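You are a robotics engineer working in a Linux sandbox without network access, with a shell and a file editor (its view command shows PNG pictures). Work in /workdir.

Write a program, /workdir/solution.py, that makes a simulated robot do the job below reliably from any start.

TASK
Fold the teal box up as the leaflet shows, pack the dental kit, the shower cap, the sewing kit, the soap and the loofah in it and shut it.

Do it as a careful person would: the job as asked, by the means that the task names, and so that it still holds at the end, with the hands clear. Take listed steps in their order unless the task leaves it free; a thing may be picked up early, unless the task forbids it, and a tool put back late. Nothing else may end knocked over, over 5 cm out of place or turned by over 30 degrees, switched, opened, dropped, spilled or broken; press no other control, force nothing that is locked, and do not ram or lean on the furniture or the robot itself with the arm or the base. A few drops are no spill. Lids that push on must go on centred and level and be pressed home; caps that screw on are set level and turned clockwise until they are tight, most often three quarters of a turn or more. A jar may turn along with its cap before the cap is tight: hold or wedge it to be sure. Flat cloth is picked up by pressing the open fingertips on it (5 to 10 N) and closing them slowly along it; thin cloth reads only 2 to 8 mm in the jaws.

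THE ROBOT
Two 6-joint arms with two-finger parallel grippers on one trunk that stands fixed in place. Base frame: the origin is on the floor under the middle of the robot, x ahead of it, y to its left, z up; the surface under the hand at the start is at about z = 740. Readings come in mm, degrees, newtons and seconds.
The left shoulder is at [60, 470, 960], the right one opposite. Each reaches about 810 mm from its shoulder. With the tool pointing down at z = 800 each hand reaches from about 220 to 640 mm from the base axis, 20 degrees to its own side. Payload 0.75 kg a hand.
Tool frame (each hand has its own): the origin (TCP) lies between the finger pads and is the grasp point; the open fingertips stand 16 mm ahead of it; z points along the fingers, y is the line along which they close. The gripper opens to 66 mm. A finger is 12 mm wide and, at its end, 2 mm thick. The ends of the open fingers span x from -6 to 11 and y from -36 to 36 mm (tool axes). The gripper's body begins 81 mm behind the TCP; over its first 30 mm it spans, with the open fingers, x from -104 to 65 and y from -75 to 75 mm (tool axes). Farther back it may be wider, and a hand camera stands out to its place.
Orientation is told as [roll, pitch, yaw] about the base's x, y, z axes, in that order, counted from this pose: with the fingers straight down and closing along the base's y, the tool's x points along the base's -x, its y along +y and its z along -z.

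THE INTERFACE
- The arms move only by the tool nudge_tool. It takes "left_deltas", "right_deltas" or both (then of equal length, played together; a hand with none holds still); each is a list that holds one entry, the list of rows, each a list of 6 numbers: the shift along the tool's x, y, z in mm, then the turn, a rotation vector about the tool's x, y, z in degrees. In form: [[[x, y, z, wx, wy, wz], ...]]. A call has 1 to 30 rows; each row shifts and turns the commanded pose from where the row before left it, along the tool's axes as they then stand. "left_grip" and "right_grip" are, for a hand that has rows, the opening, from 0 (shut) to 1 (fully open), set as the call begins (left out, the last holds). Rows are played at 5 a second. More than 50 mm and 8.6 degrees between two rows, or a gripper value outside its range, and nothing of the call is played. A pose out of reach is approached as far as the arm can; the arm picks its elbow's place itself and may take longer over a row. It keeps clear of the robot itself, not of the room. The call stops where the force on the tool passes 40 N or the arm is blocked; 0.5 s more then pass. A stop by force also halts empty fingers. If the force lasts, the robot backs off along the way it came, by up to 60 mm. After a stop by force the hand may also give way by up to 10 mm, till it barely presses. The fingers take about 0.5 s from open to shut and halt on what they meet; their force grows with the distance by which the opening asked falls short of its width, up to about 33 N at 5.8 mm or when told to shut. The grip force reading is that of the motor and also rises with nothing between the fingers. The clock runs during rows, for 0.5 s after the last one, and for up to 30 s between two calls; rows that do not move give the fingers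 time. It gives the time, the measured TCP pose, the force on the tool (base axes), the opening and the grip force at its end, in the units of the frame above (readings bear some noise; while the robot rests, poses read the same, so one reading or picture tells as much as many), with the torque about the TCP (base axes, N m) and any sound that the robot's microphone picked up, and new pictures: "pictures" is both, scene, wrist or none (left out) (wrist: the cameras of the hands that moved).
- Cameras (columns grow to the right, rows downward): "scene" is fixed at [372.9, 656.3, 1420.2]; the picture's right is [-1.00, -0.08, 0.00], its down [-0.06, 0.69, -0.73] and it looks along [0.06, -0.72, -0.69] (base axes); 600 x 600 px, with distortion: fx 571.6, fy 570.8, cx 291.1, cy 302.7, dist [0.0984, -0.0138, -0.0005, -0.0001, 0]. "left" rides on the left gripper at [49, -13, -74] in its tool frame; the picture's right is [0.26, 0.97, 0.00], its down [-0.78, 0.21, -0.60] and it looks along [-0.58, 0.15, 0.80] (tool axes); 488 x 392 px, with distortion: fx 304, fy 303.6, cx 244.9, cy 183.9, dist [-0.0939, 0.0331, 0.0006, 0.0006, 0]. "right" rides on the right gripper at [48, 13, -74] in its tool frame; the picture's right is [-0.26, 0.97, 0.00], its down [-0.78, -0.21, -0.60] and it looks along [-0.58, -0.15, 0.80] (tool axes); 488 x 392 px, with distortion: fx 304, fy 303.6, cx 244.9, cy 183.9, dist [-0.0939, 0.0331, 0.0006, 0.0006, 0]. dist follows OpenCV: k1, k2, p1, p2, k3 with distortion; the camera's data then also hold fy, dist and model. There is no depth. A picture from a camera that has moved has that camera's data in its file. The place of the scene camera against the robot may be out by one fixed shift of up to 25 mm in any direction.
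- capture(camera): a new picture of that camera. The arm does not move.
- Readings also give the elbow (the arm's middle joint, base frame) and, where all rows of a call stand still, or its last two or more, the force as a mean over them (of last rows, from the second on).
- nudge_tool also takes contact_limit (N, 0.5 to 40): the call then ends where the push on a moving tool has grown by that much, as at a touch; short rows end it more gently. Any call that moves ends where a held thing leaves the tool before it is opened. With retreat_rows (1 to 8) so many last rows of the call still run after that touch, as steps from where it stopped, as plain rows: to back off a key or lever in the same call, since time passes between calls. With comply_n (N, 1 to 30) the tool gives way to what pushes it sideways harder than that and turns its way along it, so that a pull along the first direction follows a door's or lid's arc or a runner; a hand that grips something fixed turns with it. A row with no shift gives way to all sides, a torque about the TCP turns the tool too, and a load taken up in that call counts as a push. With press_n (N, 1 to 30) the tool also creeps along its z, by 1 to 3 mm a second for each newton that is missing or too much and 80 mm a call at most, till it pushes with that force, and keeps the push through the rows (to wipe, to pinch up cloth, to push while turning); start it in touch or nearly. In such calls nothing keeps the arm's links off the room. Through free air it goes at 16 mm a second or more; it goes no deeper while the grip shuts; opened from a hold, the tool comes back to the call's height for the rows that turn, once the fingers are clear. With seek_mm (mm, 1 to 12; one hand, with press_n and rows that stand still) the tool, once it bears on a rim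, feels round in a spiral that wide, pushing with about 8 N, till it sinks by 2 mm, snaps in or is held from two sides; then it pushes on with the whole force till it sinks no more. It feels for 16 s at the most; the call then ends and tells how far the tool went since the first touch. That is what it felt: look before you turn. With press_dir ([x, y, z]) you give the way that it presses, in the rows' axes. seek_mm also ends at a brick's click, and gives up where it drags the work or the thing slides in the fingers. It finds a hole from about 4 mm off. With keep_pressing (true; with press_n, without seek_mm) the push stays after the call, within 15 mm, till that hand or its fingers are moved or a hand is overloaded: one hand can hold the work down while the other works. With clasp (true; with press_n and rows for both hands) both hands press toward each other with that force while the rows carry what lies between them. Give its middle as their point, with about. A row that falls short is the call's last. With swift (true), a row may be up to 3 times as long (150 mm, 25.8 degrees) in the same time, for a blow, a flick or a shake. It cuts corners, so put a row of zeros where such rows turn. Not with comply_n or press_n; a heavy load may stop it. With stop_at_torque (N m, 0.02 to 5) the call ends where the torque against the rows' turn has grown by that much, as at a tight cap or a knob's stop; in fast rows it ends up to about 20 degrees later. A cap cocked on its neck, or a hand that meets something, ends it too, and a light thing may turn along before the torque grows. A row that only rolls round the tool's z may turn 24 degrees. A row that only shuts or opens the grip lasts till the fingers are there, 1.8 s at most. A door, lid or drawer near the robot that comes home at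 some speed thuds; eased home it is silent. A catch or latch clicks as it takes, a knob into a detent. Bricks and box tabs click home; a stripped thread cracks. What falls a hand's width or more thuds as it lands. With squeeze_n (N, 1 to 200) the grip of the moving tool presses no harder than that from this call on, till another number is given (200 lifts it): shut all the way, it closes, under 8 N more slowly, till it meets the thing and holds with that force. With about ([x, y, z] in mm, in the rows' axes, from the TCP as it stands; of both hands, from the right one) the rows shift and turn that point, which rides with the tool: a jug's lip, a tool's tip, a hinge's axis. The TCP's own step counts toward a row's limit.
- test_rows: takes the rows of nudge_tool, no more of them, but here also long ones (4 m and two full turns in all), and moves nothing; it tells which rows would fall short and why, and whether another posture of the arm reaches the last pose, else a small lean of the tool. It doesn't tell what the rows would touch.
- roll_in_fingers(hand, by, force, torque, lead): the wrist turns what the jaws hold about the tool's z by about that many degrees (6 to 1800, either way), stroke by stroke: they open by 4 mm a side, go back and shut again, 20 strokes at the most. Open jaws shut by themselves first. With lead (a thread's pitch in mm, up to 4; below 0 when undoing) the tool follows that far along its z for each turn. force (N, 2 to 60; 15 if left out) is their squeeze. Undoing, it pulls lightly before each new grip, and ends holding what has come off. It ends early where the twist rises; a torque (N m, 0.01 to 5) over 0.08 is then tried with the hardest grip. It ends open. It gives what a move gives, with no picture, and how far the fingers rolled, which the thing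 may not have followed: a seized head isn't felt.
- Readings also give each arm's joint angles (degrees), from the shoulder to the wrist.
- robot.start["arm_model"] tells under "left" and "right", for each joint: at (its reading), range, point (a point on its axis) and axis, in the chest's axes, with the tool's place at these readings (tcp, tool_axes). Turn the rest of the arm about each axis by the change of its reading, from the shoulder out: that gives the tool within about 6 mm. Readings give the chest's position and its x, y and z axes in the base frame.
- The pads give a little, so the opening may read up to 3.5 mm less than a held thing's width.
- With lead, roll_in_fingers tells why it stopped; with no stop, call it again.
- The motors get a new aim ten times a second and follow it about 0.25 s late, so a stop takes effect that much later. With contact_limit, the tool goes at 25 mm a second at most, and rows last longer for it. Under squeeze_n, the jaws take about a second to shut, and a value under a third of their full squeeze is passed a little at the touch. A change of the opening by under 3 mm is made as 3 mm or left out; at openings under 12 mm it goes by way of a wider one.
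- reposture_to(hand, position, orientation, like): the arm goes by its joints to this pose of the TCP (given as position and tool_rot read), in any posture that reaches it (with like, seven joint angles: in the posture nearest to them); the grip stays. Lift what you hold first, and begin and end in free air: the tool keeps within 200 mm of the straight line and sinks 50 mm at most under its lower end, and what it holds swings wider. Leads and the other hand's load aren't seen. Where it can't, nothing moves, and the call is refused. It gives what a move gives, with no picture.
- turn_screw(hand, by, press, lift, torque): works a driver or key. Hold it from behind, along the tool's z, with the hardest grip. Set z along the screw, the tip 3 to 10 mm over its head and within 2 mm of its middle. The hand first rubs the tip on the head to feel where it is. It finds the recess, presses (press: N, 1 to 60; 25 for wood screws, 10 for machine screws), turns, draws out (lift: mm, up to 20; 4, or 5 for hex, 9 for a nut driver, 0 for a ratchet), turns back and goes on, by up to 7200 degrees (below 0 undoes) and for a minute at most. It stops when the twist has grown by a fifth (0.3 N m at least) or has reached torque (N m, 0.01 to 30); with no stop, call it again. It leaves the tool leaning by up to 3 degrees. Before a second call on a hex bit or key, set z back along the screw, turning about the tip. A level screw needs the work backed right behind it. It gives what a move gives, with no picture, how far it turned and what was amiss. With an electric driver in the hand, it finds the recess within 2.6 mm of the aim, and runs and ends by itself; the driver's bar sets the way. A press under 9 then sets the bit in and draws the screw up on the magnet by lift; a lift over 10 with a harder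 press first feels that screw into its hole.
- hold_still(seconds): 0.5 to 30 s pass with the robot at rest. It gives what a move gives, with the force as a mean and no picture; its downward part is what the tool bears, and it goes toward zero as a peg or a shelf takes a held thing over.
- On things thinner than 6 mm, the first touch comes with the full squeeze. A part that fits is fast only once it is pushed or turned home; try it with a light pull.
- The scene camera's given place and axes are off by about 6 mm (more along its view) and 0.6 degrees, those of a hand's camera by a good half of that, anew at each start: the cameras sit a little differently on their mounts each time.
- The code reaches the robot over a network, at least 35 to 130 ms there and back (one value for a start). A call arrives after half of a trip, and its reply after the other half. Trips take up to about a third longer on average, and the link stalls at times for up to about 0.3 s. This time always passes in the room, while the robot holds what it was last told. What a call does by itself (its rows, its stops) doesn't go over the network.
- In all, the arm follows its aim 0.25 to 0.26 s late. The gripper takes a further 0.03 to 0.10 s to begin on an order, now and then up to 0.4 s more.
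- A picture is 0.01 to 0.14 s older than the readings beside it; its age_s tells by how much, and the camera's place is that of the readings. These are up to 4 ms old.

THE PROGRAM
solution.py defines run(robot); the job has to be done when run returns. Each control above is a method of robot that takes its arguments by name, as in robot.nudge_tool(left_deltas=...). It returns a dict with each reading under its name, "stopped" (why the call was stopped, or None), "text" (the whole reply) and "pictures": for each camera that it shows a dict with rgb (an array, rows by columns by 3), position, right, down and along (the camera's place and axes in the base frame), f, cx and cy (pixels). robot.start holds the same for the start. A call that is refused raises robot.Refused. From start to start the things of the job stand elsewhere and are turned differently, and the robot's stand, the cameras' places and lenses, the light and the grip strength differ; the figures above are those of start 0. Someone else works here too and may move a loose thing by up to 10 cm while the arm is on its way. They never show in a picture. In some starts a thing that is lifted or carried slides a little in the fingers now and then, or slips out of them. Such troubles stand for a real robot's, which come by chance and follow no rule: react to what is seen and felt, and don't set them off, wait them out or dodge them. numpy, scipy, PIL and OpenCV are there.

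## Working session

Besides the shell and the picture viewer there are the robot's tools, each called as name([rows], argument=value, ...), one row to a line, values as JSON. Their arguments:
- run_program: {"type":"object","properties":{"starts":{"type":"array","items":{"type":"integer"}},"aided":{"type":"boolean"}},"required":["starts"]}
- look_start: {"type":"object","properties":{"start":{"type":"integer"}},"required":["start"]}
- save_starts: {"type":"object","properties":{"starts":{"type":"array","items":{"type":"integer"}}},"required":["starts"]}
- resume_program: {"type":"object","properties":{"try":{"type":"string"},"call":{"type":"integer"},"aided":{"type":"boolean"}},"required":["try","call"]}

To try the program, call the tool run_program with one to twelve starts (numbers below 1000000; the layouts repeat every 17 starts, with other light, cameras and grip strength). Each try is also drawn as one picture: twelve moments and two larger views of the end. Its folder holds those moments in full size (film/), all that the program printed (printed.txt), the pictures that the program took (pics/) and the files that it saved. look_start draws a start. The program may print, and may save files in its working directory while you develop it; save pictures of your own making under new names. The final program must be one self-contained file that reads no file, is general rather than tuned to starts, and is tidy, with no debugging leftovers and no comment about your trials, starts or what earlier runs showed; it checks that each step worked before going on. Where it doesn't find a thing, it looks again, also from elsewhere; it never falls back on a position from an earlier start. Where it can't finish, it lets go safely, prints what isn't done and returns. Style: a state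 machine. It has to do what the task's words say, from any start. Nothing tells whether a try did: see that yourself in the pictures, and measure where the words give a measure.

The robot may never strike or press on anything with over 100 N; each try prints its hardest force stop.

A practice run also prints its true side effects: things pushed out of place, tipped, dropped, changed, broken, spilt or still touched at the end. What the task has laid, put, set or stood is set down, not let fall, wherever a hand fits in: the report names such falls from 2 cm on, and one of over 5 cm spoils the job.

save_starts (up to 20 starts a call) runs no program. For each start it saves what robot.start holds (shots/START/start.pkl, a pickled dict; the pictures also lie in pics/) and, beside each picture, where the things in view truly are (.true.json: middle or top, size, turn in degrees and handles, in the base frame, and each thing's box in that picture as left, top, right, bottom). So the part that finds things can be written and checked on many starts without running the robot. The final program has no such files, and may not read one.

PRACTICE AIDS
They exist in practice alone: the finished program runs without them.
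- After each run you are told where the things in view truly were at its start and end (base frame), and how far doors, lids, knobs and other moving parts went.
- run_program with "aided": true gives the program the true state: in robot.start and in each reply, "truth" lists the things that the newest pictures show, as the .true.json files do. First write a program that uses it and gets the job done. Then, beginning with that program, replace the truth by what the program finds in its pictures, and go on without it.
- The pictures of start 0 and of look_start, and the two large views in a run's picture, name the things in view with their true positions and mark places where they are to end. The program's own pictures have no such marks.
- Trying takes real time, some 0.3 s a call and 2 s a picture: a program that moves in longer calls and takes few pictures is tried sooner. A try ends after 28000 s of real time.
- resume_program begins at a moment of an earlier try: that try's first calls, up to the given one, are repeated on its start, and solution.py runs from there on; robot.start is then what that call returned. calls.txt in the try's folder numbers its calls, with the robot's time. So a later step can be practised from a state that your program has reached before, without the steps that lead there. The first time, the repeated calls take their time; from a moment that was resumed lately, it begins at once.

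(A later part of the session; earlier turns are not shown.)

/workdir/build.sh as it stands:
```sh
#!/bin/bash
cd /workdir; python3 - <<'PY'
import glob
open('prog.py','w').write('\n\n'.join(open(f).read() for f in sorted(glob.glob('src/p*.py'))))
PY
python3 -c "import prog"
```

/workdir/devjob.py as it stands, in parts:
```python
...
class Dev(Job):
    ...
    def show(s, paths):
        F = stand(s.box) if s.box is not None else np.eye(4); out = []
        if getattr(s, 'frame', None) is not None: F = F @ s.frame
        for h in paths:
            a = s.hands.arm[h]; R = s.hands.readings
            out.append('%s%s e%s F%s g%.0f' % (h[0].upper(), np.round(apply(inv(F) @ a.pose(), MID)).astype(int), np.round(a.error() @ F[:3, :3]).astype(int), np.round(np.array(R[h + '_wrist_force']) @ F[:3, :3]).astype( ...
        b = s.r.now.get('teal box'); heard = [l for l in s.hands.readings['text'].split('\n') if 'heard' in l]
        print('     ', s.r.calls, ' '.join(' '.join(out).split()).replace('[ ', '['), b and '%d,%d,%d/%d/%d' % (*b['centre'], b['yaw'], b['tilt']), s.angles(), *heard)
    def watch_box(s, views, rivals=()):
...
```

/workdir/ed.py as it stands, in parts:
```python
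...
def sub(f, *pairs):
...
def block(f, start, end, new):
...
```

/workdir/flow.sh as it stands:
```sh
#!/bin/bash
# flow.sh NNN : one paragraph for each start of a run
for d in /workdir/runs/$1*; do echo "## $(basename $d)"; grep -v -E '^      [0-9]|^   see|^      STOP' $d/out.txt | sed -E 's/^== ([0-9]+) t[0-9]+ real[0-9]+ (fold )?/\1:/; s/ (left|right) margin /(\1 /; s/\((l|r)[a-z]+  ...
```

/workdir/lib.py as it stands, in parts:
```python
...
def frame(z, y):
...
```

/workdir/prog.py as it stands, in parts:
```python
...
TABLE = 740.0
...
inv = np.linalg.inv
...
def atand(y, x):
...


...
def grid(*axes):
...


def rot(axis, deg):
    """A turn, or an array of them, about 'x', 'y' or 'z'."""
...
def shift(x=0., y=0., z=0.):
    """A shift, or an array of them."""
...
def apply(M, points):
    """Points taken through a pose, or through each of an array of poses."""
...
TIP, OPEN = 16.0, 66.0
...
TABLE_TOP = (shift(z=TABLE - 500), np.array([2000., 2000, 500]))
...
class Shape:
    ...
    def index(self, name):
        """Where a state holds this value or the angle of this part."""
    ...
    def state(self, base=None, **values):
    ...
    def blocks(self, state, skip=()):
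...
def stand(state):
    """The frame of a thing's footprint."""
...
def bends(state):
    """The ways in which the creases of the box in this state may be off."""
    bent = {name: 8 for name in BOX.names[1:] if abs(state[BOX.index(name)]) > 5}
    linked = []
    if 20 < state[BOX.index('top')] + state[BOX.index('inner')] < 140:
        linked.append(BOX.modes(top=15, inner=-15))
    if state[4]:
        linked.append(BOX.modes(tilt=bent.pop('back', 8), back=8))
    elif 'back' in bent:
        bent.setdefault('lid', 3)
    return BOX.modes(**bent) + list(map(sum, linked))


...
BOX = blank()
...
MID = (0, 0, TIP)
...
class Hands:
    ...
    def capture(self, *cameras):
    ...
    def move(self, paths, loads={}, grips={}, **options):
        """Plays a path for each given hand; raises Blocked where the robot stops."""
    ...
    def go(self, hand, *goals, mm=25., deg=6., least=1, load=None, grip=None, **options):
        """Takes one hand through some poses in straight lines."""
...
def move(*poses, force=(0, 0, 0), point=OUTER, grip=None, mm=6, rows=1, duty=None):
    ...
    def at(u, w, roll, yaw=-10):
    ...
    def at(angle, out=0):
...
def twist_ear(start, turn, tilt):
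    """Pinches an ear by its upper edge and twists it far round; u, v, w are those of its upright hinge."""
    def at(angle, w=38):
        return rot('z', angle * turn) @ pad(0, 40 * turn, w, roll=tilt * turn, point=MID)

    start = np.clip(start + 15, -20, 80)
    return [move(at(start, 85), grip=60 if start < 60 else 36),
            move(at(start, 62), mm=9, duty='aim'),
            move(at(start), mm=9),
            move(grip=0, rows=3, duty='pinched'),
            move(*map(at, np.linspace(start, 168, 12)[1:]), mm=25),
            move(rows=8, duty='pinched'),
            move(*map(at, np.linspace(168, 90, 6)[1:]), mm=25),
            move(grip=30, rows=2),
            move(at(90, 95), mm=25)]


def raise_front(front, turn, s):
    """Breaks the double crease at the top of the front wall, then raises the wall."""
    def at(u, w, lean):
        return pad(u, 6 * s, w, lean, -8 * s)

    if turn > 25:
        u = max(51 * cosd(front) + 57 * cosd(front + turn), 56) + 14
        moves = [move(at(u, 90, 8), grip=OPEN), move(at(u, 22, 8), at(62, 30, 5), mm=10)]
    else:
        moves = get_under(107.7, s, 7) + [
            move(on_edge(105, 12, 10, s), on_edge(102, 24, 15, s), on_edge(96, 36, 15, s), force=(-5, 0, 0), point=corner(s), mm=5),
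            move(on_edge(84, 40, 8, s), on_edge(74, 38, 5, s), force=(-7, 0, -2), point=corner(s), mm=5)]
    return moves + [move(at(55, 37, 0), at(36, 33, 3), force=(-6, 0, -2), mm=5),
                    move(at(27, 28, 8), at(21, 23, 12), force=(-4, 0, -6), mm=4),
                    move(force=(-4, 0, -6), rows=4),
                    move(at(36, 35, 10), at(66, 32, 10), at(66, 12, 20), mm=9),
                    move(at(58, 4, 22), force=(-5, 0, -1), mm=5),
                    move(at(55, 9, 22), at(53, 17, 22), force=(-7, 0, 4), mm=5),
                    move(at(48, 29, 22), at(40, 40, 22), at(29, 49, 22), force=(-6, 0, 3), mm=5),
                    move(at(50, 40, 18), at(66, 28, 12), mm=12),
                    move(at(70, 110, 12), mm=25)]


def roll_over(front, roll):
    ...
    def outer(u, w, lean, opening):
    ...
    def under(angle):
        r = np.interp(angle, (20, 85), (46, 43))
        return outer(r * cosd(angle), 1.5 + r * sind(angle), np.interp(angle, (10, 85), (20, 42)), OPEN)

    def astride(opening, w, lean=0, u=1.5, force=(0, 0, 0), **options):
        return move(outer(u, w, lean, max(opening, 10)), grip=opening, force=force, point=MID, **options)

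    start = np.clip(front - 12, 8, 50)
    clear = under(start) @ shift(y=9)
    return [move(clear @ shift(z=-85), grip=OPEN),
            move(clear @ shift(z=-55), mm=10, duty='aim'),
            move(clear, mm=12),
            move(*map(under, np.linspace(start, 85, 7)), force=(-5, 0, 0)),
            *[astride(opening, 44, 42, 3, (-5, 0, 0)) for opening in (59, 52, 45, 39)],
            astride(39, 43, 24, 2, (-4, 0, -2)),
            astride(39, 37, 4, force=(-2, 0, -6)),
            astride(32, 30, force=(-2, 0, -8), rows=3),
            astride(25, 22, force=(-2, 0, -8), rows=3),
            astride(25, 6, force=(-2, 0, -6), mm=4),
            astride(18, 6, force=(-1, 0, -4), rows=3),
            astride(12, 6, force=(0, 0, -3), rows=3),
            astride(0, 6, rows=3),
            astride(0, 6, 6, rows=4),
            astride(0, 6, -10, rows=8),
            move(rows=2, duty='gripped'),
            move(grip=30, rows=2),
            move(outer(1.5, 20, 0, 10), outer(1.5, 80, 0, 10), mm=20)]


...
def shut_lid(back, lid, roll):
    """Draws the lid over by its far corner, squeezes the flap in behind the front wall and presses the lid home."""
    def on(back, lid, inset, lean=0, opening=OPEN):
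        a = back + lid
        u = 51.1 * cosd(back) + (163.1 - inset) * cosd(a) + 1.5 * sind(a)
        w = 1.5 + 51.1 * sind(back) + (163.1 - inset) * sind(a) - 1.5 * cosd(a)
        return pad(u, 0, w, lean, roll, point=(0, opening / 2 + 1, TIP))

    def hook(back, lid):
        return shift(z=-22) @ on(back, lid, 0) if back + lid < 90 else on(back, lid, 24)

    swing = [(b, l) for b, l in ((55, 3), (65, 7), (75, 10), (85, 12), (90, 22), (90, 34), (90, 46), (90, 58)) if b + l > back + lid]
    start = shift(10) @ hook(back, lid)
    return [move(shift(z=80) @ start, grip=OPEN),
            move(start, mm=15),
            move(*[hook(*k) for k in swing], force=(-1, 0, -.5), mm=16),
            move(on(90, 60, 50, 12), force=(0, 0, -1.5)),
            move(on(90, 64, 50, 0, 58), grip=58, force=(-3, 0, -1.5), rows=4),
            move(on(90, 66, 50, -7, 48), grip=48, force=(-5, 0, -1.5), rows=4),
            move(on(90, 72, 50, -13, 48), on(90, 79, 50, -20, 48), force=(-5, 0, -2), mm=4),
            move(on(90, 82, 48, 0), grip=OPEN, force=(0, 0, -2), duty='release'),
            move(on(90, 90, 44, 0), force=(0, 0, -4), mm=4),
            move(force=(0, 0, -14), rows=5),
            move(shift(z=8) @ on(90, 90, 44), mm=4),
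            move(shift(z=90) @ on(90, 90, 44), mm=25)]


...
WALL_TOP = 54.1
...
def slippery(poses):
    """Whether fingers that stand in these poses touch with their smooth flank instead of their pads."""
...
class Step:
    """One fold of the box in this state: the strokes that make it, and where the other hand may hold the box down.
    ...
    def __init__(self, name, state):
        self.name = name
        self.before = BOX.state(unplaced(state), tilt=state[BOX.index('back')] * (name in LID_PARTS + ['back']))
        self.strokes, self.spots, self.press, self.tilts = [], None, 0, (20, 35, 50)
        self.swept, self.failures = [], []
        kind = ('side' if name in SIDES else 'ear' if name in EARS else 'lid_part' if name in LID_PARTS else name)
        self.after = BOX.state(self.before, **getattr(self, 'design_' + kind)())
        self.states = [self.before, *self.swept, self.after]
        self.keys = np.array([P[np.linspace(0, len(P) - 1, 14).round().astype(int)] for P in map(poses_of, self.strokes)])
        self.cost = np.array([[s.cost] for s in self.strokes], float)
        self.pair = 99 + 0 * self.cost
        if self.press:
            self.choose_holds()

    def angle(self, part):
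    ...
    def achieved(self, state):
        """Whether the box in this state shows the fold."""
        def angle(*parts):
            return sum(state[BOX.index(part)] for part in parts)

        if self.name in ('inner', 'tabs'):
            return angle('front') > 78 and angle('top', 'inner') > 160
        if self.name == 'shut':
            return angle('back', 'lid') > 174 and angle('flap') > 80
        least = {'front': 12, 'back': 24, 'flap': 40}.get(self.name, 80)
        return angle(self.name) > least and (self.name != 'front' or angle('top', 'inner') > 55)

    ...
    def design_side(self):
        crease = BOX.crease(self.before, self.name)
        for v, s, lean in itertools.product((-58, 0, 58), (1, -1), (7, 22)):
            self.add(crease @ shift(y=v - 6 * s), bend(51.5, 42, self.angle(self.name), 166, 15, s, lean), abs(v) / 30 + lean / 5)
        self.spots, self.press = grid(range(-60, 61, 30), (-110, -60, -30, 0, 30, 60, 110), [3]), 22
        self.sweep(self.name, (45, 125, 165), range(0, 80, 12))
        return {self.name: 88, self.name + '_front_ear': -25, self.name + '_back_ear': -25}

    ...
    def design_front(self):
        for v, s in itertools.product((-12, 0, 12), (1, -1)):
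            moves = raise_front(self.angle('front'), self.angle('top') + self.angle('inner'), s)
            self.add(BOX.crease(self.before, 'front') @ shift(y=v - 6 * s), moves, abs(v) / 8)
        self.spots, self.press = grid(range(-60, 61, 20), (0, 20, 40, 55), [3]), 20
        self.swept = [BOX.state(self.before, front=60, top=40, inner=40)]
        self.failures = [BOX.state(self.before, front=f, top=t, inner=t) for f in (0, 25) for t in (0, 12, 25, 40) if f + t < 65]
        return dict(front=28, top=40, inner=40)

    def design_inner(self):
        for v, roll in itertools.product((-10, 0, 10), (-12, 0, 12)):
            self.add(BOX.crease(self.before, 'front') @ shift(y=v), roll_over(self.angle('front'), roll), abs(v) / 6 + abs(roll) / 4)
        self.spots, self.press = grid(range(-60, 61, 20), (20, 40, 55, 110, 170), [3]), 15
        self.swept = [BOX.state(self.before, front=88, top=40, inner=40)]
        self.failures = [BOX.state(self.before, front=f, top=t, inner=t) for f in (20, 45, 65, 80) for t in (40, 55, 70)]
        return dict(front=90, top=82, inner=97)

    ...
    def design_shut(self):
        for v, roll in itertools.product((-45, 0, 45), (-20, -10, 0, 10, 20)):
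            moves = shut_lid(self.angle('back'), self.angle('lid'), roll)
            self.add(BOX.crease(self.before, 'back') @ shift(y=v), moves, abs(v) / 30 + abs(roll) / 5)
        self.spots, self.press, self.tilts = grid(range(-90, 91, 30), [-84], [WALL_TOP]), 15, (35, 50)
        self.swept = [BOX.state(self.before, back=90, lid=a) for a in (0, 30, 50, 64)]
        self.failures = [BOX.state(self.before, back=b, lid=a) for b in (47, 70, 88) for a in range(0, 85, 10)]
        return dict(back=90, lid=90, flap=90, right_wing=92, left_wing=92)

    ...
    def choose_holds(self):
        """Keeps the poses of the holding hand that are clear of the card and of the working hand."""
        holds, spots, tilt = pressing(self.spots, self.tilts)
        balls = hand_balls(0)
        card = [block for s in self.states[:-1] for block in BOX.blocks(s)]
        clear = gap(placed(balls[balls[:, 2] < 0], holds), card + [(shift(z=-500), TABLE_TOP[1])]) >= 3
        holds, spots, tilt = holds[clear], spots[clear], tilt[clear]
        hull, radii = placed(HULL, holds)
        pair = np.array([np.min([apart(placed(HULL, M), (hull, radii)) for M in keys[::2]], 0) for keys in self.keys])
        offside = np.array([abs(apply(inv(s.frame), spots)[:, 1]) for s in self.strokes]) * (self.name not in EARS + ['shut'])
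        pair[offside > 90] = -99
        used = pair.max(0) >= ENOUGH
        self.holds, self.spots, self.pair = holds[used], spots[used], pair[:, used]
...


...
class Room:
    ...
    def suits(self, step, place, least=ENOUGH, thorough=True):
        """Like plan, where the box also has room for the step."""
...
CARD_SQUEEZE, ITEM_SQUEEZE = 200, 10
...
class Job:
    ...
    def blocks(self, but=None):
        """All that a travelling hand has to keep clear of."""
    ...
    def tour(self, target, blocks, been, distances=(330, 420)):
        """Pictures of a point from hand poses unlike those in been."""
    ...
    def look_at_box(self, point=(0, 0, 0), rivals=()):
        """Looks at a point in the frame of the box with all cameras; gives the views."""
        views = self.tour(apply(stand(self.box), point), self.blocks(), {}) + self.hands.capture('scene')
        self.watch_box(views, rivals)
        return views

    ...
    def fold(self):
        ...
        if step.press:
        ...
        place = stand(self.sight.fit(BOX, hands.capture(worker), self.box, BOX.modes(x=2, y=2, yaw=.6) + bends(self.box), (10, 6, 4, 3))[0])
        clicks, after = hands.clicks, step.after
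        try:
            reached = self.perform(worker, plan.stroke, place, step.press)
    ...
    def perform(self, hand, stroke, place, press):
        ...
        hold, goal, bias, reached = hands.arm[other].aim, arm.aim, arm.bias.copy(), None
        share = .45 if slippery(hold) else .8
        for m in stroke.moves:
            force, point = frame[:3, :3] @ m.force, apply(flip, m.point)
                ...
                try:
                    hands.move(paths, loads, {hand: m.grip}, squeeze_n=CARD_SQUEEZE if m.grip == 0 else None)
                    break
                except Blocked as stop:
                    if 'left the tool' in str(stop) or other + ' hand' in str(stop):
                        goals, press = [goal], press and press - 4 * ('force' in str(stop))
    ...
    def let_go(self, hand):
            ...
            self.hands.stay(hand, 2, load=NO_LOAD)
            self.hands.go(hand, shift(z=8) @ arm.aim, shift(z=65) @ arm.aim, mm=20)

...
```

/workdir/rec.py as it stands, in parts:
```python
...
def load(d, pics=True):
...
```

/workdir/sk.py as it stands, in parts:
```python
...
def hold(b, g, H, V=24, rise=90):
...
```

```bash
cd /workdir && cat ed.py
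python3 - <<'E'
from ed import *
sub('p2', """    bent = {name: 8 for name in BOX.names[1:] if abs(state[BOX.index(name)]) > 5}
""", """    bent = {name: 8 for name in BOX.names[1:] if abs(state[BOX.index(name.split('_')[0] if 'ear' in name else name)]) > 5}
""")
sub('p5', "    start = np.clip(start + 15, -20, 80)\n", "    start = min(start + 15, 80) if start > 10 else -20\n",
"""    return moves + [move(at(55, 37, 0), at(36, 33, 3), force=(-6, 0, -2), mm=5),
                    move(at(27, 28, 8), at(21, 23, 12), force=(-4, 0, -6), mm=4),
                    move(force=(-4, 0, -6), rows=4),
                    move(at(36, 35, 10), at(66, 32, 10), at(66, 12, 20), mm=9),
                    move(at(58, 4, 22), force=(-5, 0, -1), mm=5),
                    move(at(55, 9, 22), at(53, 17, 22), force=(-7, 0, 4), mm=5),
                    move(at(48, 29, 22), at(40, 40, 22), at(29, 49, 22), force=(-6, 0, 3), mm=5),
                    move(at(50, 40, 18), at(66, 28, 12), mm=12),
""", """    return moves + [move(at(55, 37, 0), at(33, 32, 4), force=(-6, 0, -2), mm=5),
                    move(force=(-5, 0, -2), rows=3),
                    move(at(50, 35, 6), at(74, 28, 12), at(68, 12, 20), mm=9),
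                    move(at(58, 4, 22), force=(-5, 0, -1), mm=5),
                    move(at(56, 9, 22), at(53, 17, 22), force=(-7, 0, 3), mm=5),
                    move(at(48, 29, 22), at(40, 39, 22), at(27, 49, 22), force=(-7, 0, -1.5), mm=5),
                    move(at(50, 40, 18), at(66, 28, 12), mm=12),
""",
"(46, 43))", "(46, 41))",
"""            *[astride(opening, 44, 42, 3, (-5, 0, 0)) for opening in (59, 52, 45, 39)],""",
"""            *[astride(opening, 42, 42, 3, (-5, 0, -1)) for opening in (59, 52, 45, 39)],""",
"""            astride(32, 30, force=(-2, 0, -8), rows=3),
            astride(25, 22, force=(-2, 0, -8), rows=3),
            astride(25, 6, force=(-2, 0, -6), mm=4),
            astride(18, 6, force=(-1, 0, -4), rows=3),
            astride(12, 6, force=(0, 0, -3), rows=3),
            astride(0, 6, rows=3),
            astride(0, 6, 6, rows=4),
            astride(0, 6, -10, rows=8),
""", """            astride(32, 30, force=(-2, 0, -8), rows=3),
            astride(32, 5, force=(-2, 0, -7), mm=4),
            astride(22, 5, force=(-1, 0, -4), rows=3),
            astride(13, 5, force=(0, 0, -3), rows=3),
            astride(0, 5, rows=3),
            move(outer(1.5, 5, 7, 10), outer(1.5, 5, -10, 10), point=MID, grip=0, rows=6, duty='click'),
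""")
block('p5', "            move(on(90, 60, 50, 12), force=(0, 0, -1.5)),", "            move(shift(z=8) @ on(90, 90, 44), mm=4),",
"""            move(on(90, 60, 50, 12), force=(0, 0, -1.5), duty='aim'),
            move(on(90, 64, 50, 0, 58), grip=58, force=(4, 0, -2.5), point=MID, rows=4),
            move(on(90, 66, 50, -7, 49), grip=49, force=(6, 0, -4), point=MID, rows=4, duty='aim'),
            move(on(90, 70, 50, -11, 49), force=(6.5, 0, -3), point=MID, mm=4, duty='aim'),
            move(on(90, 74, 50, -15, 49), force=(7, 0, -3), point=MID, mm=4),
            move(on(90, 79, 50, -20, 49), force=(7, 0, -2), point=MID, mm=4),
            move(on(90, 80, 50, -8), grip=OPEN, force=(0, 0, -2), duty='aim'),
            move(on(90, 83, 48, 4), on(90, 90, 44, 4), force=(0, 0, -4), mm=4),
            move(force=(0, 0, -8), rows=25, duty='release'),
            move(rows=3),
""")
sub('p6', "self.name + '_front_ear': -25, self.name + '_back_ear': -25}", "self.name + '_front_ear': -36, self.name + '_back_ear': -36}",
"grid(range(-60, 61, 20), (20, 40, 55, 110, 170), [3]), 15", "grid(range(-60, 61, 20), (15, 35, 55), [3]), 20",
"self.swept = [BOX.state(self.before, front=60, top=40, inner=40)]", "self.swept = [BOX.state(self.before, front=60, top=45, inner=20)]",
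"return dict(front=28, top=40, inner=40)", "return dict(front=29, top=45, inner=20)",
"self.swept = [BOX.state(self.before, front=88, top=40, inner=40)]", "self.swept = [BOX.state(self.before, front=88, top=45, inner=20)]",
"for t in (40, 55, 70)]", "for t in (33, 52, 70)]",
"angle('top', 'inner') > 55)", "angle('top', 'inner') > 48)",
"        self.swept, self.failures = [], []\n", "        self.swept, self.failures, self.clearance = [], [], 3\n",
"""        self.spots, self.press, self.tilts = grid(range(-90, 91, 30), [-84], [WALL_TOP]), 15, (35, 50)
        self.swept = [BOX.state(self.before, back=90, lid=a) for a in (0, 30, 50, 64)]
""", """        self.spots, self.press, self.tilts, self.clearance = grid((-88, -60, 60, 88), [-84], [WALL_TOP]), 18, (50, 62), 8
        self.swept = [BOX.state(self.before, back=90, lid=a, flap=f) for a, f in ((0, 58), (30, 58), (50, 58), (62, 58), (70, 90), (80, 90))]
""",
"card + [(shift(z=-500), TABLE_TOP[1])]) >= 3", "card + [(shift(z=-500), TABLE_TOP[1])]) >= self.clearance")
sub('p8', """                    hands.move(paths, loads, {hand: m.grip}, squeeze_n=CARD_SQUEEZE if m.grip == 0 else None)
                    break
""", """                    hands.move(paths, loads, {hand: m.grip}, squeeze_n=CARD_SQUEEZE if m.grip == 0 else None)
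                    if m.duty != 'click' or hands.clicks > clicks:
                        break
""",
"        share = .45 if slippery(hold) else .8\n", "        share, clicks = .45 if slippery(hold) else .8, hands.clicks\n",
"        clicks, after = hands.clicks, step.after\n", "        after = step.after\n",
"""            self.hands.go(hand, shift(z=8) @ arm.aim, shift(z=65) @ arm.aim, mm=20)""",
"""            back = shift(z=-45 * (apply(arm.aim, MID)[2] > TABLE + WALL_TOP - 15))
            self.hands.go(hand, shift(z=8) @ arm.aim, shift(z=8) @ arm.aim @ back, shift(z=65) @ arm.aim @ back, mm=20, least=0)""",
"""        views = self.tour(apply(stand(self.box), point), self.blocks(), {}) + self.hands.capture('scene')
""", """        lids = [BOX.blocks(np.r_[self.box[:4], form[4:]], set(BOX.names) - {'lid', 'flap'}) for form in rivals if form[BOX.index('lid')] > 5]
        views = self.tour(apply(stand(self.box), point), sum(lids, self.blocks()), {}) + self.hands.capture('scene')
""")
E
./build.sh; sed -n '/^def shut_lid/,$p' src/p5_strokes.py | tail -18; python3 - <<'E'
import pickle, devjob
from prog import *
J = pickle.load(open('/workdir/runs/067_start4/job600.pkl','rb'))
s = Step('shut', J['box']); print(len(s.holds)); p = J['room'].suits(s, stand(J['box'])); print(p and (p.score, p.margin, p.hand, p.hold.round(2), p.stroke.frame[:3,3], p.stroke.cost))
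E
```

```text
import glob
def path(f): return glob.glob('/workdir/src/%s_*.py' % f)[0] if len(f) == 2 else '/workdir/' + f
def sub(f, *pairs):
    f = path(f); s = open(f).read()
    for a, b in zip(pairs[::2], pairs[1::2]):
        assert s.count(a) == 1, (f, s.count(a), a[:70])
        s = s.replace(a, b)
    open(f, 'w').write(s)
def block(f, start, end, new):
    f = path(f); s = open(f).read(); assert s.count(start) == 1, (f, s.count(start), start)
    i = s.index(start); j = s.index(end, i + 1) if end else len(s)
    open(f, 'w').write(s[:i] + new + s[j:])

    swing = [(b, l) for b, l in ((55, 3), (65, 7), (75, 10), (85, 12), (90, 22), (90, 34), (90, 46), (90, 58)) if b + l > back + lid]
    start = shift(10) @ hook(back, lid)
    return [move(shift(z=80) @ start, grip=OPEN),
            move(start, mm=15),
            move(*[hook(*k) for k in swing], force=(-1, 0, -.5), mm=16),
            move(on(90, 60, 50, 12), force=(0, 0, -1.5), duty='aim'),
            move(on(90, 64, 50, 0, 58), grip=58, force=(4, 0, -2.5), point=MID, rows=4),
            move(on(90, 66, 50, -7, 49), grip=49, force=(6, 0, -4), point=MID, rows=4, duty='aim'),
            move(on(90, 70, 50, -11, 49), force=(6.5, 0, -3), point=MID, mm=4, duty='aim'),
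            move(on(90, 74, 50, -15, 49), force=(7, 0, -3), point=MID, mm=4),
            move(on(90, 79, 50, -20, 49), force=(7, 0, -2), point=MID, mm=4),
            move(on(90, 80, 50, -8), grip=OPEN, force=(0, 0, -2), duty='aim'),
            move(on(90, 83, 48, 4), on(90, 90, 44, 4), force=(0, 0, -4), mm=4),
            move(force=(0, 0, -8), rows=25, duty='release'),
            move(rows=3),
            move(shift(z=8) @ on(90, 90, 44), mm=4),
            move(shift(z=90) @ on(90, 90, 44), mm=25)]
46
(np.float64(17.142857142857142), 28, 'left', array([[ -0.3,   0.7,  -0.6,  98. ],
       [  0.3,   0.7,   0.6, -94. ],
       [  0.9,   0. ,  -0.5,  66. ],
       [  0. ,   0. ,   0. ,   1. ]]), array([ 0. , 86.5,  0. ]), 2.0)
```

```bash
cd /workdir && echo '{"troubles": 3, "folds": 2, "real": 3000, "resume": ["067_start4/job600"]}' > cfg.json
```

```text
(no output)
```

resume_program(try="067_start4", call=600, aided=true)

```text
start 4: the program ran to its end; ended at 1064 s after 33 calls; force stops 1, the hardest at 42 N; side effects: none; picture: runs/068_start4/film.png
truly, at the start (base frame, mm): teal box middle [421.0, 94.0, 741.0], turned 26.0 degrees; dental kit middle [503.0, -210.0, 758.0], turned -2.0 degrees; teal box inside top [420.0, 96.0, 743.0], turned 26.0 degrees; shower cap middle [453.0, -291.0, 758.0], turned -2.0 degrees; sewing kit middle [549.0, -293.0, 756.0], turned -2.0 degrees; soap middle [451.0, -379.0, 757.0], turned -2.0 degrees; loofah middle [547.0, -381.0, 759.0], turned -2.0 degrees; sundries board middle [501.0, -302.0, 744.0], turned -2.0 degrees; teal box left side middle [307.0, 37.0, 741.0], turned to 0.0 degrees (shut 90.0, open 0.0); teal box left front ear middle [357.0, -63.0, 741.0], turned to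 -0.0 degrees (shut 90.0, open 0.0); teal box front wall middle [471.0, -6.0, 741.0], turned to -0.0 degrees (shut 90.0, open 0.0); teal box wall top middle [484.0, -32.0, 741.0], turned to -0.0 degrees (shut 90.0, open 0.0); teal box left back ear middle [257.0, 138.0, 741.0], turned to 0.0 degrees (shut 90.0, open 0.0); teal box inner wall middle [496.0, -58.0, 741.0], turned to -0.0 degrees (shut 90.0, open 0.0); teal box back wall middle [371.0, 195.0, 741.0], turned to -0.0 degrees (shut 90.0, open 0.0); teal box right side middle [535.0, 151.0, 741.0], turned to 0.0 degrees (shut 90.0, open 0.0)
truly, at the end (base frame, mm): teal box middle [349.0, -9.0, 742.0], turned -49.0 degrees; shower cap middle [290.0, -3.0, 753.0], turned -48.0 degrees; teal box lid flap middle [294.0, -57.0, 813.0], turned to 89.4 degrees (shut 90.0, open 0.0); teal box left lid wing middle [287.0, 67.0, 794.0], turned to 87.9 degrees (shut 90.0, open 0.0); teal box wall top middle [286.0, -64.0, 792.0], turned to 95.0 degrees (shut 90.0, open 0.0); teal box lid middle [357.0, -2.0, 813.0], turned to 79.4 degrees (shut 90.0, open 0.0); teal box left side middle [282.0, 68.0, 767.0], turned to 89.8 degrees (shut 90.0, open 0.0); teal box right lid wing middle [413.0, -78.0, 794.0], turned to 96.0 degrees (shut 90.0, open 0.0); teal box front wall middle [283.0, -66.0, 767.0], turned to 89.5 degrees (shut 90.0, open 0.0); teal box right side middle [415.0, -85.0, 767.0], turned to 91.0 degrees (shut 90.0, open 0.0); teal box back wall middle [415.0, 49.0, 767.0], turned to 86.2 degrees (shut 90.0, open 0.0); sundries board middle [501.0, -302.0, 744.0], turned -2.0 degrees
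truly, parts that move: teal box left side turns from 90 (shut) to 0 (open) degrees: 0 at the start, 0 to 158.7 on the way, 89.8 at the end; teal box left front ear turns from 90 (shut) to 0 (open) degrees: -0 at the start, -71 to 157.1 on the way, 89.6 at the end; teal box front wall turns from 90 (shut) to 0 (open) degrees: -0 at the start, -0.3 to 90.6 on the way, 89.5 at the end; teal box wall top turns from 90 (shut) to 0 (open) degrees: -0 at the start, -0.2 to 130.3 on the way, 95 at the end; teal box left back ear turns from 90 (shut) to 0 (open) degrees: 0 at the start, -71 to 157.2 on the way, 89.4 at the end; teal box inner wall turns from 90 (shut) to 0 (open) degrees: -0 at the start, -0 to 106.6 on the way, 84.2 at the end; teal box back wall turns from 90 (shut) to 0 (open) degrees: -0 at the start, -1.9 to 91.4 on the way, 86.2 at the end; teal box right side turns from 90 (shut) to 0 (open) degrees: 0 at the start, 0 to 160.7 on the way, 91 at the end
```

```bash
cd /workdir; cat > sh.py <<'E'
import rec, sys, numpy as np
from prog import *
L = rec.load(sys.argv[1], False); lines = {int(l.split()[0]): l for l in open(f'/workdir/runs/{sys.argv[1]}/out.txt') if l.startswith('      ') and l.split()[0].isdigit()}
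import re
for l in L:
    if int(sys.argv[2]) <= l[0] <= int(sys.argv[3]) and l[0] in lines:
        T = {t['name'].replace('teal box ', ''): t for t in l[3].get('truth') or []}
        b = T.get('teal box'); F = inv(shift(*b['centre'][:2], 740) @ rot('z', b['yaw']))
        p = apply(F, T['lid']['pivot']); m = re.findall(r'[LR]\[.*?g\d+', lines[l[0]])
        print(l[0], *m[:2 if '-h' in sys.argv else 1], '%d,%d/%d/%d' % (*b['centre'][:2], b['yaw'], b['tilt']), 'ba=%.0f' % atand(p[2] - 1.5, p[1] - 86.5), *['%s=%.1f' % (s, T[k]['now']) for s, k in (('li', 'lid'), ('fl', 'lid flap'), ('rw', 'right lid wing'), ('lw', 'left lid wing')) if k in T], *[x for x in l[3]['text'].split('\n') if 'heard' in x])
E
./flow.sh 068; python3 sh.py 068_start4 600 640
```

```text
## 068_start4
600:shut(l28) shut: stopped in row 7 (left hand): F 42 N 629:mv Trouble: no place for the fold shut GAVE UP == end 633 t1064 real73 ['back', 'dental kit', 'flap', 'front', 'inner', 'left', 'lbe', 'lfe', 'lwing', 'loofah', 'right', 'rbe', 'rfe', 'rwing', 'sewing kit',  
601 L[-3 243 170] e[-3 0 -5] F[12 2 -1] g66 335,-6/-43/0 ba=33 li=-0.9 fl=58.4 rw=97.1 lw=87.3
606 R[88 -85 59] e[0 -1 0] F[-1 -5 4] g0 335,-6/-43/0 ba=33 li=-0.9 fl=58.4 rw=97.1 lw=87.3
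607 R[88 -85 56] e[0 -1 -2] F[-2 -1 21] g0 335,-6/-43/0 ba=33 li=-0.9 fl=58.4 rw=97.1 lw=87.3
609 L[155 2 170] e[-1 3 -4] F[2 -10 0] g66 335,-6/-43/0 ba=33 li=-0.9 fl=58.4 rw=97.1 lw=87.3
610 L[156 0 95] e[0 2 0] F[0 -1 3] g66 335,-6/-43/0 ba=33 li=-0.9 fl=58.4 rw=97.1 lw=87.3
611 L[-150 -2 128] e[2 -1 1] F[4 9 0] g66 335,-6/-43/0 ba=90 li=57.3 fl=58.4 rw=97.0 lw=87.6
612 L[-133 2 114] e[-2 1 -3] F[-5 -11 -1] g66 335,-6/-43/0 ba=90 li=62.2 fl=58.4 rw=97.0 lw=87.8
613 L[-129 1 104] e[3 1 1] F[1 11 1] g59 335,-6/-43/0 ba=85 li=72.4 fl=77.8 rw=96.8 lw=87.8
614 L[-124 0 97] e[5 0 0] F[-1 10 2] g50 347,-6/-49/0 ba=85 li=75.1 fl=92.2 rw=96.5 lw=87.9
615 L[-127 -1 88] e[4 0 0] F[2 14 3] g49 348,-6/-49/0 ba=87 li=78.2 fl=89.7 rw=96.1 lw=87.9
616 L[-131 -4 82] e[3 -3 3] F[3 12 4] g49 348,-6/-50/0 ba=87 li=79.0 fl=88.4 rw=96.0 lw=87.9
617 L[-133 -7 79] e[3 -4 12] F[3 14 10] g50 348,-6/-50/0 ba=87 li=79.0 fl=88.5 rw=96.0 lw=87.9
618 L[-134 -10 79] e[11 -8 10] F[3 -2 8] g66 348,-6/-50/0 ba=92 li=74.8 fl=95.4 rw=96.0 lw=87.9
619 L[-133 -13 86] e[0 0 0] F[-1 -3 1] g66 349,-9/-49/0 ba=88 li=78.5 fl=90.6 rw=96.0 lw=87.9
620 L[11 -47 86] e[-1 0 0] F[0 0 -5] g66 349,-9/-49/0 ba=86 li=79.4 fl=89.4 rw=96.0 lw=87.9
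621 L[13 -48 125] e[0 -2 10] F[6 -2 -3] g66 349,-9/-49/0 ba=86 li=79.4 fl=89.4 rw=96.0 lw=87.9
623 R[89 -84 57] e[-1 0 0] F[2 0 -6] g0 349,-9/-49/0 ba=86 li=79.4 fl=89.4 rw=96.0 lw=87.9
624 R[116 -109 148] e[-1 3 5] F[1 -2 -4] g0 349,-9/-49/0 ba=86 li=79.4 fl=89.4 rw=96.0 lw=87.9
625 L[-196 -57 201] e[2 2 -1] F[7 -7 0] g66 349,-9/-49/0 ba=86 li=79.4 fl=89.4 rw=96.0 lw=87.9
630 R[49 -117 243] e[0 -2 -1] F[0 10 2] g66 349,-9/-49/0 ba=86 li=79.4 fl=89.4 rw=96.0 lw=87.9
631 R[49 -117 263] e[0 -2 -1] F[0 1 -4] g66 349,-9/-49/0 ba=86 li=79.4 fl=89.4 rw=96.0 lw=87.9
632 L[-203 -84 200] e[0 1 0] F[-4 3 0] g66 349,-9/-49/0 ba=86 li=79.4 fl=89.4 rw=96.0 lw=87.9
633 L[-202 -84 220] e[0 1 0] F[2 -1 -5] g66 349,-9/-49/0 ba=86 li=79.4 fl=89.4 rw=96.0 lw=87.9
```

```bash
cd /workdir && grep 'see' runs/068_start4/out.txt | cut -c1-330; python3 ov.py 068_start4 627 628 629
```

```text
   see 605 box [330.   -2.8 316.5   0. ] err [-5.   3.2] -0.5 tilt 0 moved 3 fr=88/90 to=124/92 in=80/87 ba=33/33 fl=68/58 R=92/91 rfe=66/90 rbe=85/90 rw=101/97 L=92/89 lfe=73/90 lbe=90/87 lw=91/87
   see 629 box [345.9  -6.9 310.7   0. ] err [-3.1  2.1] -0.3 tilt 0 moved 24 fr=84/90 to=125/95 in=82/84 ba=86/86 li=79/79 fl=62/89 R=90/91 rfe=66/90 rbe=86/90 rw=99/96 L=85/90 lfe=70/90 lbe=90/89 lw=89/88
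```

View /workdir/v/a.png

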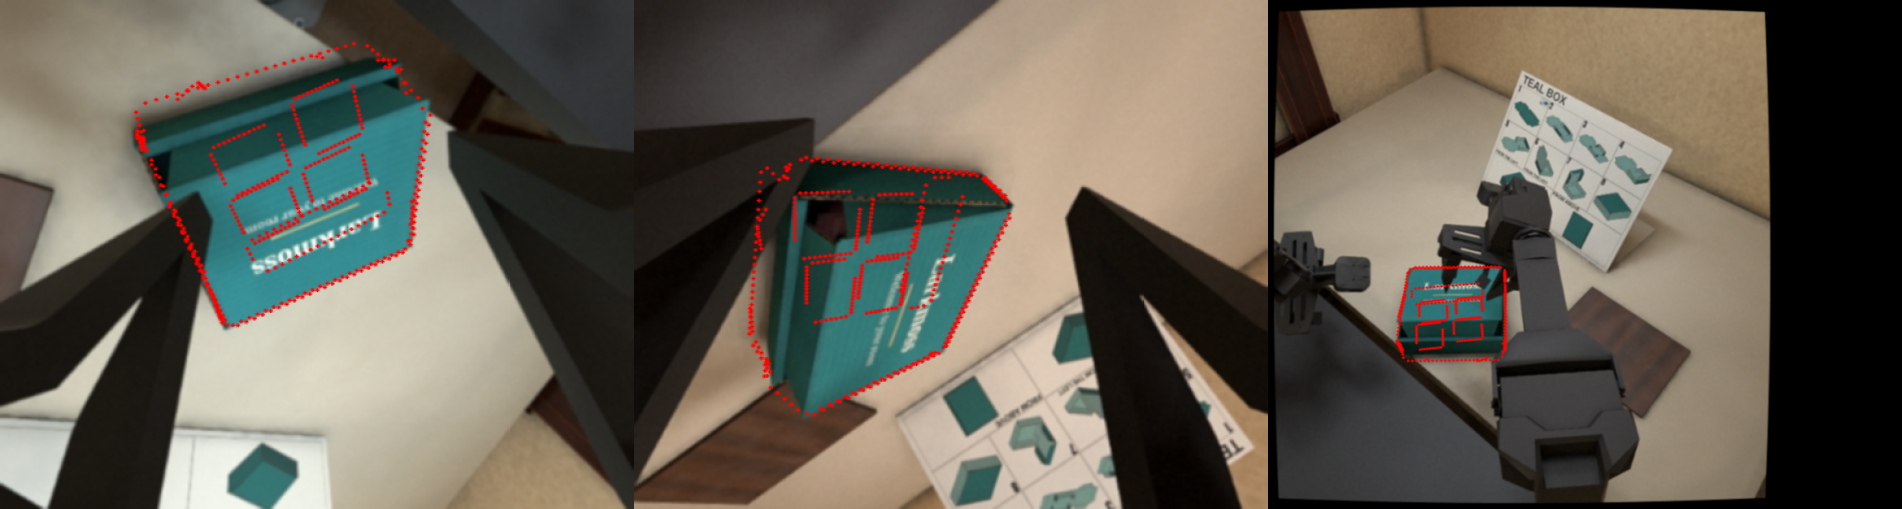

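```bash
cd /workdir && cat src/p3_vision.py
```

```text
# ------------------------------------------------------------------ seeing

class View:
    """A picture freed of its lens's distortion."""

    def __init__(self, camera, picture, arm=None):
        self.camera = camera
        self.K = np.array([[picture['f'], 0, picture['cx']], [0, picture.get('fy', picture['f']), picture['cy']], [0, 0, 1.]])
        rgb = cv2.undistort(np.ascontiguousarray(picture['rgb']), self.K, np.array(picture.get('dist', np.zeros(5)), float))
        self.rgb = cv2.GaussianBlur(rgb.astype(np.float32), (0, 0), .7)
        self.given = rigid(picture['position'], np.column_stack([picture[k] for k in ('right', 'down', 'along')]))
        if arm:
            self.q, self.mount = arm.q, inv(arm.reported) @ self.given
        self.maps = {}

    def pose(self, errors):
        """Where the camera truly is, given the errors of its mount (6) and of its arm's joints (6)."""
        if self.camera == 'scene':
            return self.given @ twist(errors)
        return fk(self.camera, self.q + errors[6:]) @ self.mount @ twist(errors)

    def project(self, pose, points):
        p = (points - pose[:3, 3]) @ (pose[:3, :3] @ self.K.T)
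        return p[..., :2] / np.maximum(p[..., 2:], 1e-3)

    def painted(self, paint):
        """How strongly each pixel shows the paint, and its verdict: 1 this paint, -1 another, 0 too dark to tell."""
        if paint not in self.maps:
            hue, saturation, value = cv2.split(cv2.cvtColor(self.rgb, cv2.COLOR_RGB2HSV))
            warm = self.rgb[..., 0] - self.rgb[..., 2]
            coloured = saturation * value > .25 * value + 5
            if paint is None:
                strength, mine = -value, (value < 110) & (warm > .22 * value + 2)
            else:
                strength = self.rgb @ np.float32(cosd(paint.hue - np.array([0, 120, 240])) * 2 / 3)
                mine = (abs(wrap(hue - paint.hue)) < paint.slack) & (saturation * value > paint.saturation * value + 4)
            other = (value > 110) | (warm > .2 * value + 2) | coloured
            self.maps[paint] = strength, np.where(mine, 1, -1. * other).astype(np.float32)
        return self.maps[paint]

    def edges(self, paint, pose, points, out, search):
        """The paint's borders near these silhouette points: which have one, where it is, and its normal (shorter from close by)."""
        strength, verdict = self.painted(paint)
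        at = self.project(pose, points)
        normal = self.project(pose, points + .1 * out) - at
        coarse = np.clip(300 / norm(points - pose[:3, 3]), 1, 3)[:, None]
        normal *= coarse / (norm(normal)[:, None] + 1e-9)
        steps = np.arange(-search - 3, search + 3.1, .5)
        n = np.flatnonzero(((at > 0) & (at < verdict.shape[::-1])).all(1))
        x, y = np.moveaxis(at[n, None] + steps[:, None] * normal[n, None], -1, 0)
        s, v = map_coordinates(strength, [y, x], order=1), map_coordinates(verdict, [y, x], order=0)
        fall = s[:, 4:-8] - s[:, 8:-4]
        good = (v[:, :-12] > 0) & (v[:, 12:] < 0) & (fall > 6)
        good[:, 1:-1] &= (fall[:, 1:-1] >= fall[:, :-2]) & (fall[:, 1:-1] >= fall[:, 2:])
        good[:, [0, -1]] = False
        k = np.where(good, fall / (1 + abs(steps[6:-6]) / search), 0).argmax(1)
        found = np.flatnonzero(k)
        n, k = n[found], k[found]
        a, b, c = (fall[found, k + i] for i in (-1, 0, 1))
        offset = steps[k + 6] + .25 * (a - c) / (a - 2 * b + c - 1e-6)
        return n, at[n] + offset[:, None] * normal[n], normal[n] / coarse[n] ** 2


class Sight:
    """Finds things in views, and the errors of the cameras' places along with them."""
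    MOUNT, JOINTS, STAND = [4, 4, 7, .4, .4, .4], [1.5, .5, .5, 2, 2, 2], [15, 15, 15, .7, .7, .7]
    PRIOR = {'left': np.r_[MOUNT, JOINTS], 'right': np.r_[MOUNT, JOINTS], 'scene': np.array(STAND)}

    def __init__(self):
        self.errors = {camera: 0. * prior for camera, prior in self.PRIOR.items()}

    def pose(self, view):
        return view.pose(self.errors[view.camera])

    def match(self, paint, views, samples, state, radius, turn, step):
        """Tries places around a state; samples(eye) gives points that should show the paint and points that should not."""
        best = None
        for step in (step, step / 3):
            size = max(norm(np.concatenate(samples(state, self.pose(views[0])[:3, 3]))[:, :2] - state[:2]).mean(), step)
            turns = np.linspace(-turn, turn, 2 * int(np.ceil(np.radians(turn) * size / step)) + 1)
            shifts = np.c_[grid(*[np.arange(-(radius // step), radius // step + 1) * step] * 2, [0])]
            score = np.zeros((len(turns), len(shifts)), np.float32)
            for view in views:
                pose = self.pose(view)
                blur = .4 * step * view.K[0, 0] / max(norm(state[:3] - pose[:3, 3]), 250)
                verdict = cv2.GaussianBlur(view.painted(paint)[1], (0, 0), blur)
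                P = pose[:3, :3] @ view.K.T
                moved = np.float32((shifts + state[:3] - pose[:3, 3]) @ P)
                for sign, points in zip((1, -1), samples(state, pose[:3, 3])):
                    points = points[::1 + len(points) // 60] - state[:3]
                    for i, turned in enumerate(np.float32(apply(rot('z', turns), points) @ P)):
                        x, y, z = (moved[:, None, k] + turned[:, k] for k in range(3))
                        z = np.maximum(z, 1e-3)
                        score[i] += sign * cv2.remap(verdict, x / z, y / z, cv2.INTER_NEAREST).mean(1)
            i, j = np.unravel_index(score.argmax(), score.shape)
            state, best = state.copy(), score[i, j]
            state[:2] += shifts[j, :2]
            state[3] += turns[i]
            radius, turn = step, min(turn, np.degrees(step / size))
        return state, best

    def find(self, shape, views, state, radius, turn, step):
        """The rough place of a shape within this radius and turn of a state, and how well it matches."""
        def samples(s, eye):
            frames = shape.frames(s)
            n, out = shape.silhouette(frames, eye)
            points = shape.rim_points(frames)[n]
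            return points - .8 * step * out, points + .8 * step * out
        return self.match(shape.paint, views, samples, state, radius, turn, step)

    def find_leaflet(self, views, state, radius, turn):
        face = [apply(LEAFLET_FACE, np.c_[p, np.zeros(len(p))]) for p in (LEAFLET_INK, LEAFLET_PAPER)]
        return self.match(LEAFLET_PAINT, views, lambda s, eye: [apply(stand(s), p) for p in face], state, radius, turn, 9)

    def fit(self, shape, views, state, modes, searches, calibrate=False):
        """Fits a shape's silhouettes to the pictures, changing its state along the given modes.

        Gives the state, the share of each mode's uncertainty that remains, and the number of rim points that agree.
        """
        cameras = list(self.errors) if calibrate else []
        z = np.concatenate([np.zeros(len(modes))] + [self.errors[c] / self.PRIOR[c] for c in cameras])
        cuts = np.cumsum([len(modes)] + [len(self.errors[c]) for c in cameras])

        def model(z):
            parts = np.split(z, cuts)
            errors = {**self.errors, **{c: e * self.PRIOR[c] for c, e in zip(cameras, parts[1:])}}
            frames = shape.frames(state + parts[0] @ modes)
            return frames, shape.rim_points(frames), [view.pose(errors[view.camera]) for view in views], errors

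        def misses(z):
            _, points, poses, _ = model(z)
            return np.concatenate([((view.project(pose, points[n]) - at) * normal).sum(1)
                                   for view, pose, (n, at, normal) in zip(views, poses, seen)])

        for search in searches:
            frames, points, poses, _ = model(z)
            seen = []
            for view, pose in zip(views, poses):
                n, out = shape.silhouette(frames, pose[:3, 3])
                found, at, normal = view.edges(shape.paint, pose, points[n], out, search)
                seen.append((n[found], at, normal))
            r = misses(z)
            J = np.column_stack([(misses(z + dz) - r) / .01 for dz in .01 * np.eye(len(z))])
            step = 0 * z
            for _ in range(6):
                weight = .3 / (1 + ((r + J @ step) / max(search / 4, .7)) ** 2) / max(search / 4, 1)
                H = J.T @ (weight[:, None] * J) + np.eye(len(z))
                step = -np.linalg.solve(H, J.T @ (weight * r) + z)
            z = z + step
        self.errors = model(z)[3]
        return state + z[:len(modes)] @ modes, np.sqrt(np.diag(inv(H)))[:len(modes)], int((abs(r + J @ step) < 1.5).sum())

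    def follow(self, shape, views, state, radius, turn, bends=[]):
        """Where a shape is now: near its last place, unless it fits clearly better elsewhere within the radius."""
        step = min(14, shape.outlines[0].max() / 3)
        fits = [self.fit(shape, views, guess, shape.modes(x=8, y=8, yaw=4) + bends, (24, 16, 10, 6, 4, 3))
                for guess in (state, self.find(shape, views, state, radius, turn, step)[0])]
        near, far = self.agreement(shape, views, [f[0] for f in fits])
        return fits[int(far > near + max(.03 * abs(near), 2))]

    def agreement(self, shape, views, states):
        """For each state, the pixels of the shape's paint that it covers, less those of other colours."""
        scores = np.zeros(len(states))
        for view in views:
            pose, verdict = self.pose(view), view.painted(shape.paint)[1][2::6, 2::6]
            y, x = np.nonzero(verdict)
            rays = np.c_[6 * x + 2, 6 * y + 2, np.ones(len(x))] @ (pose[:3, :3] @ inv(view.K)).T
            weight = np.clip((pose[2, 3] - TABLE - 50) / 220, .2, 1) ** 2
            scores += [weight * verdict[y, x] @ shape.covers(shape.frames(s), pose[:3, 3], rays) for s in states]
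        return scores
```

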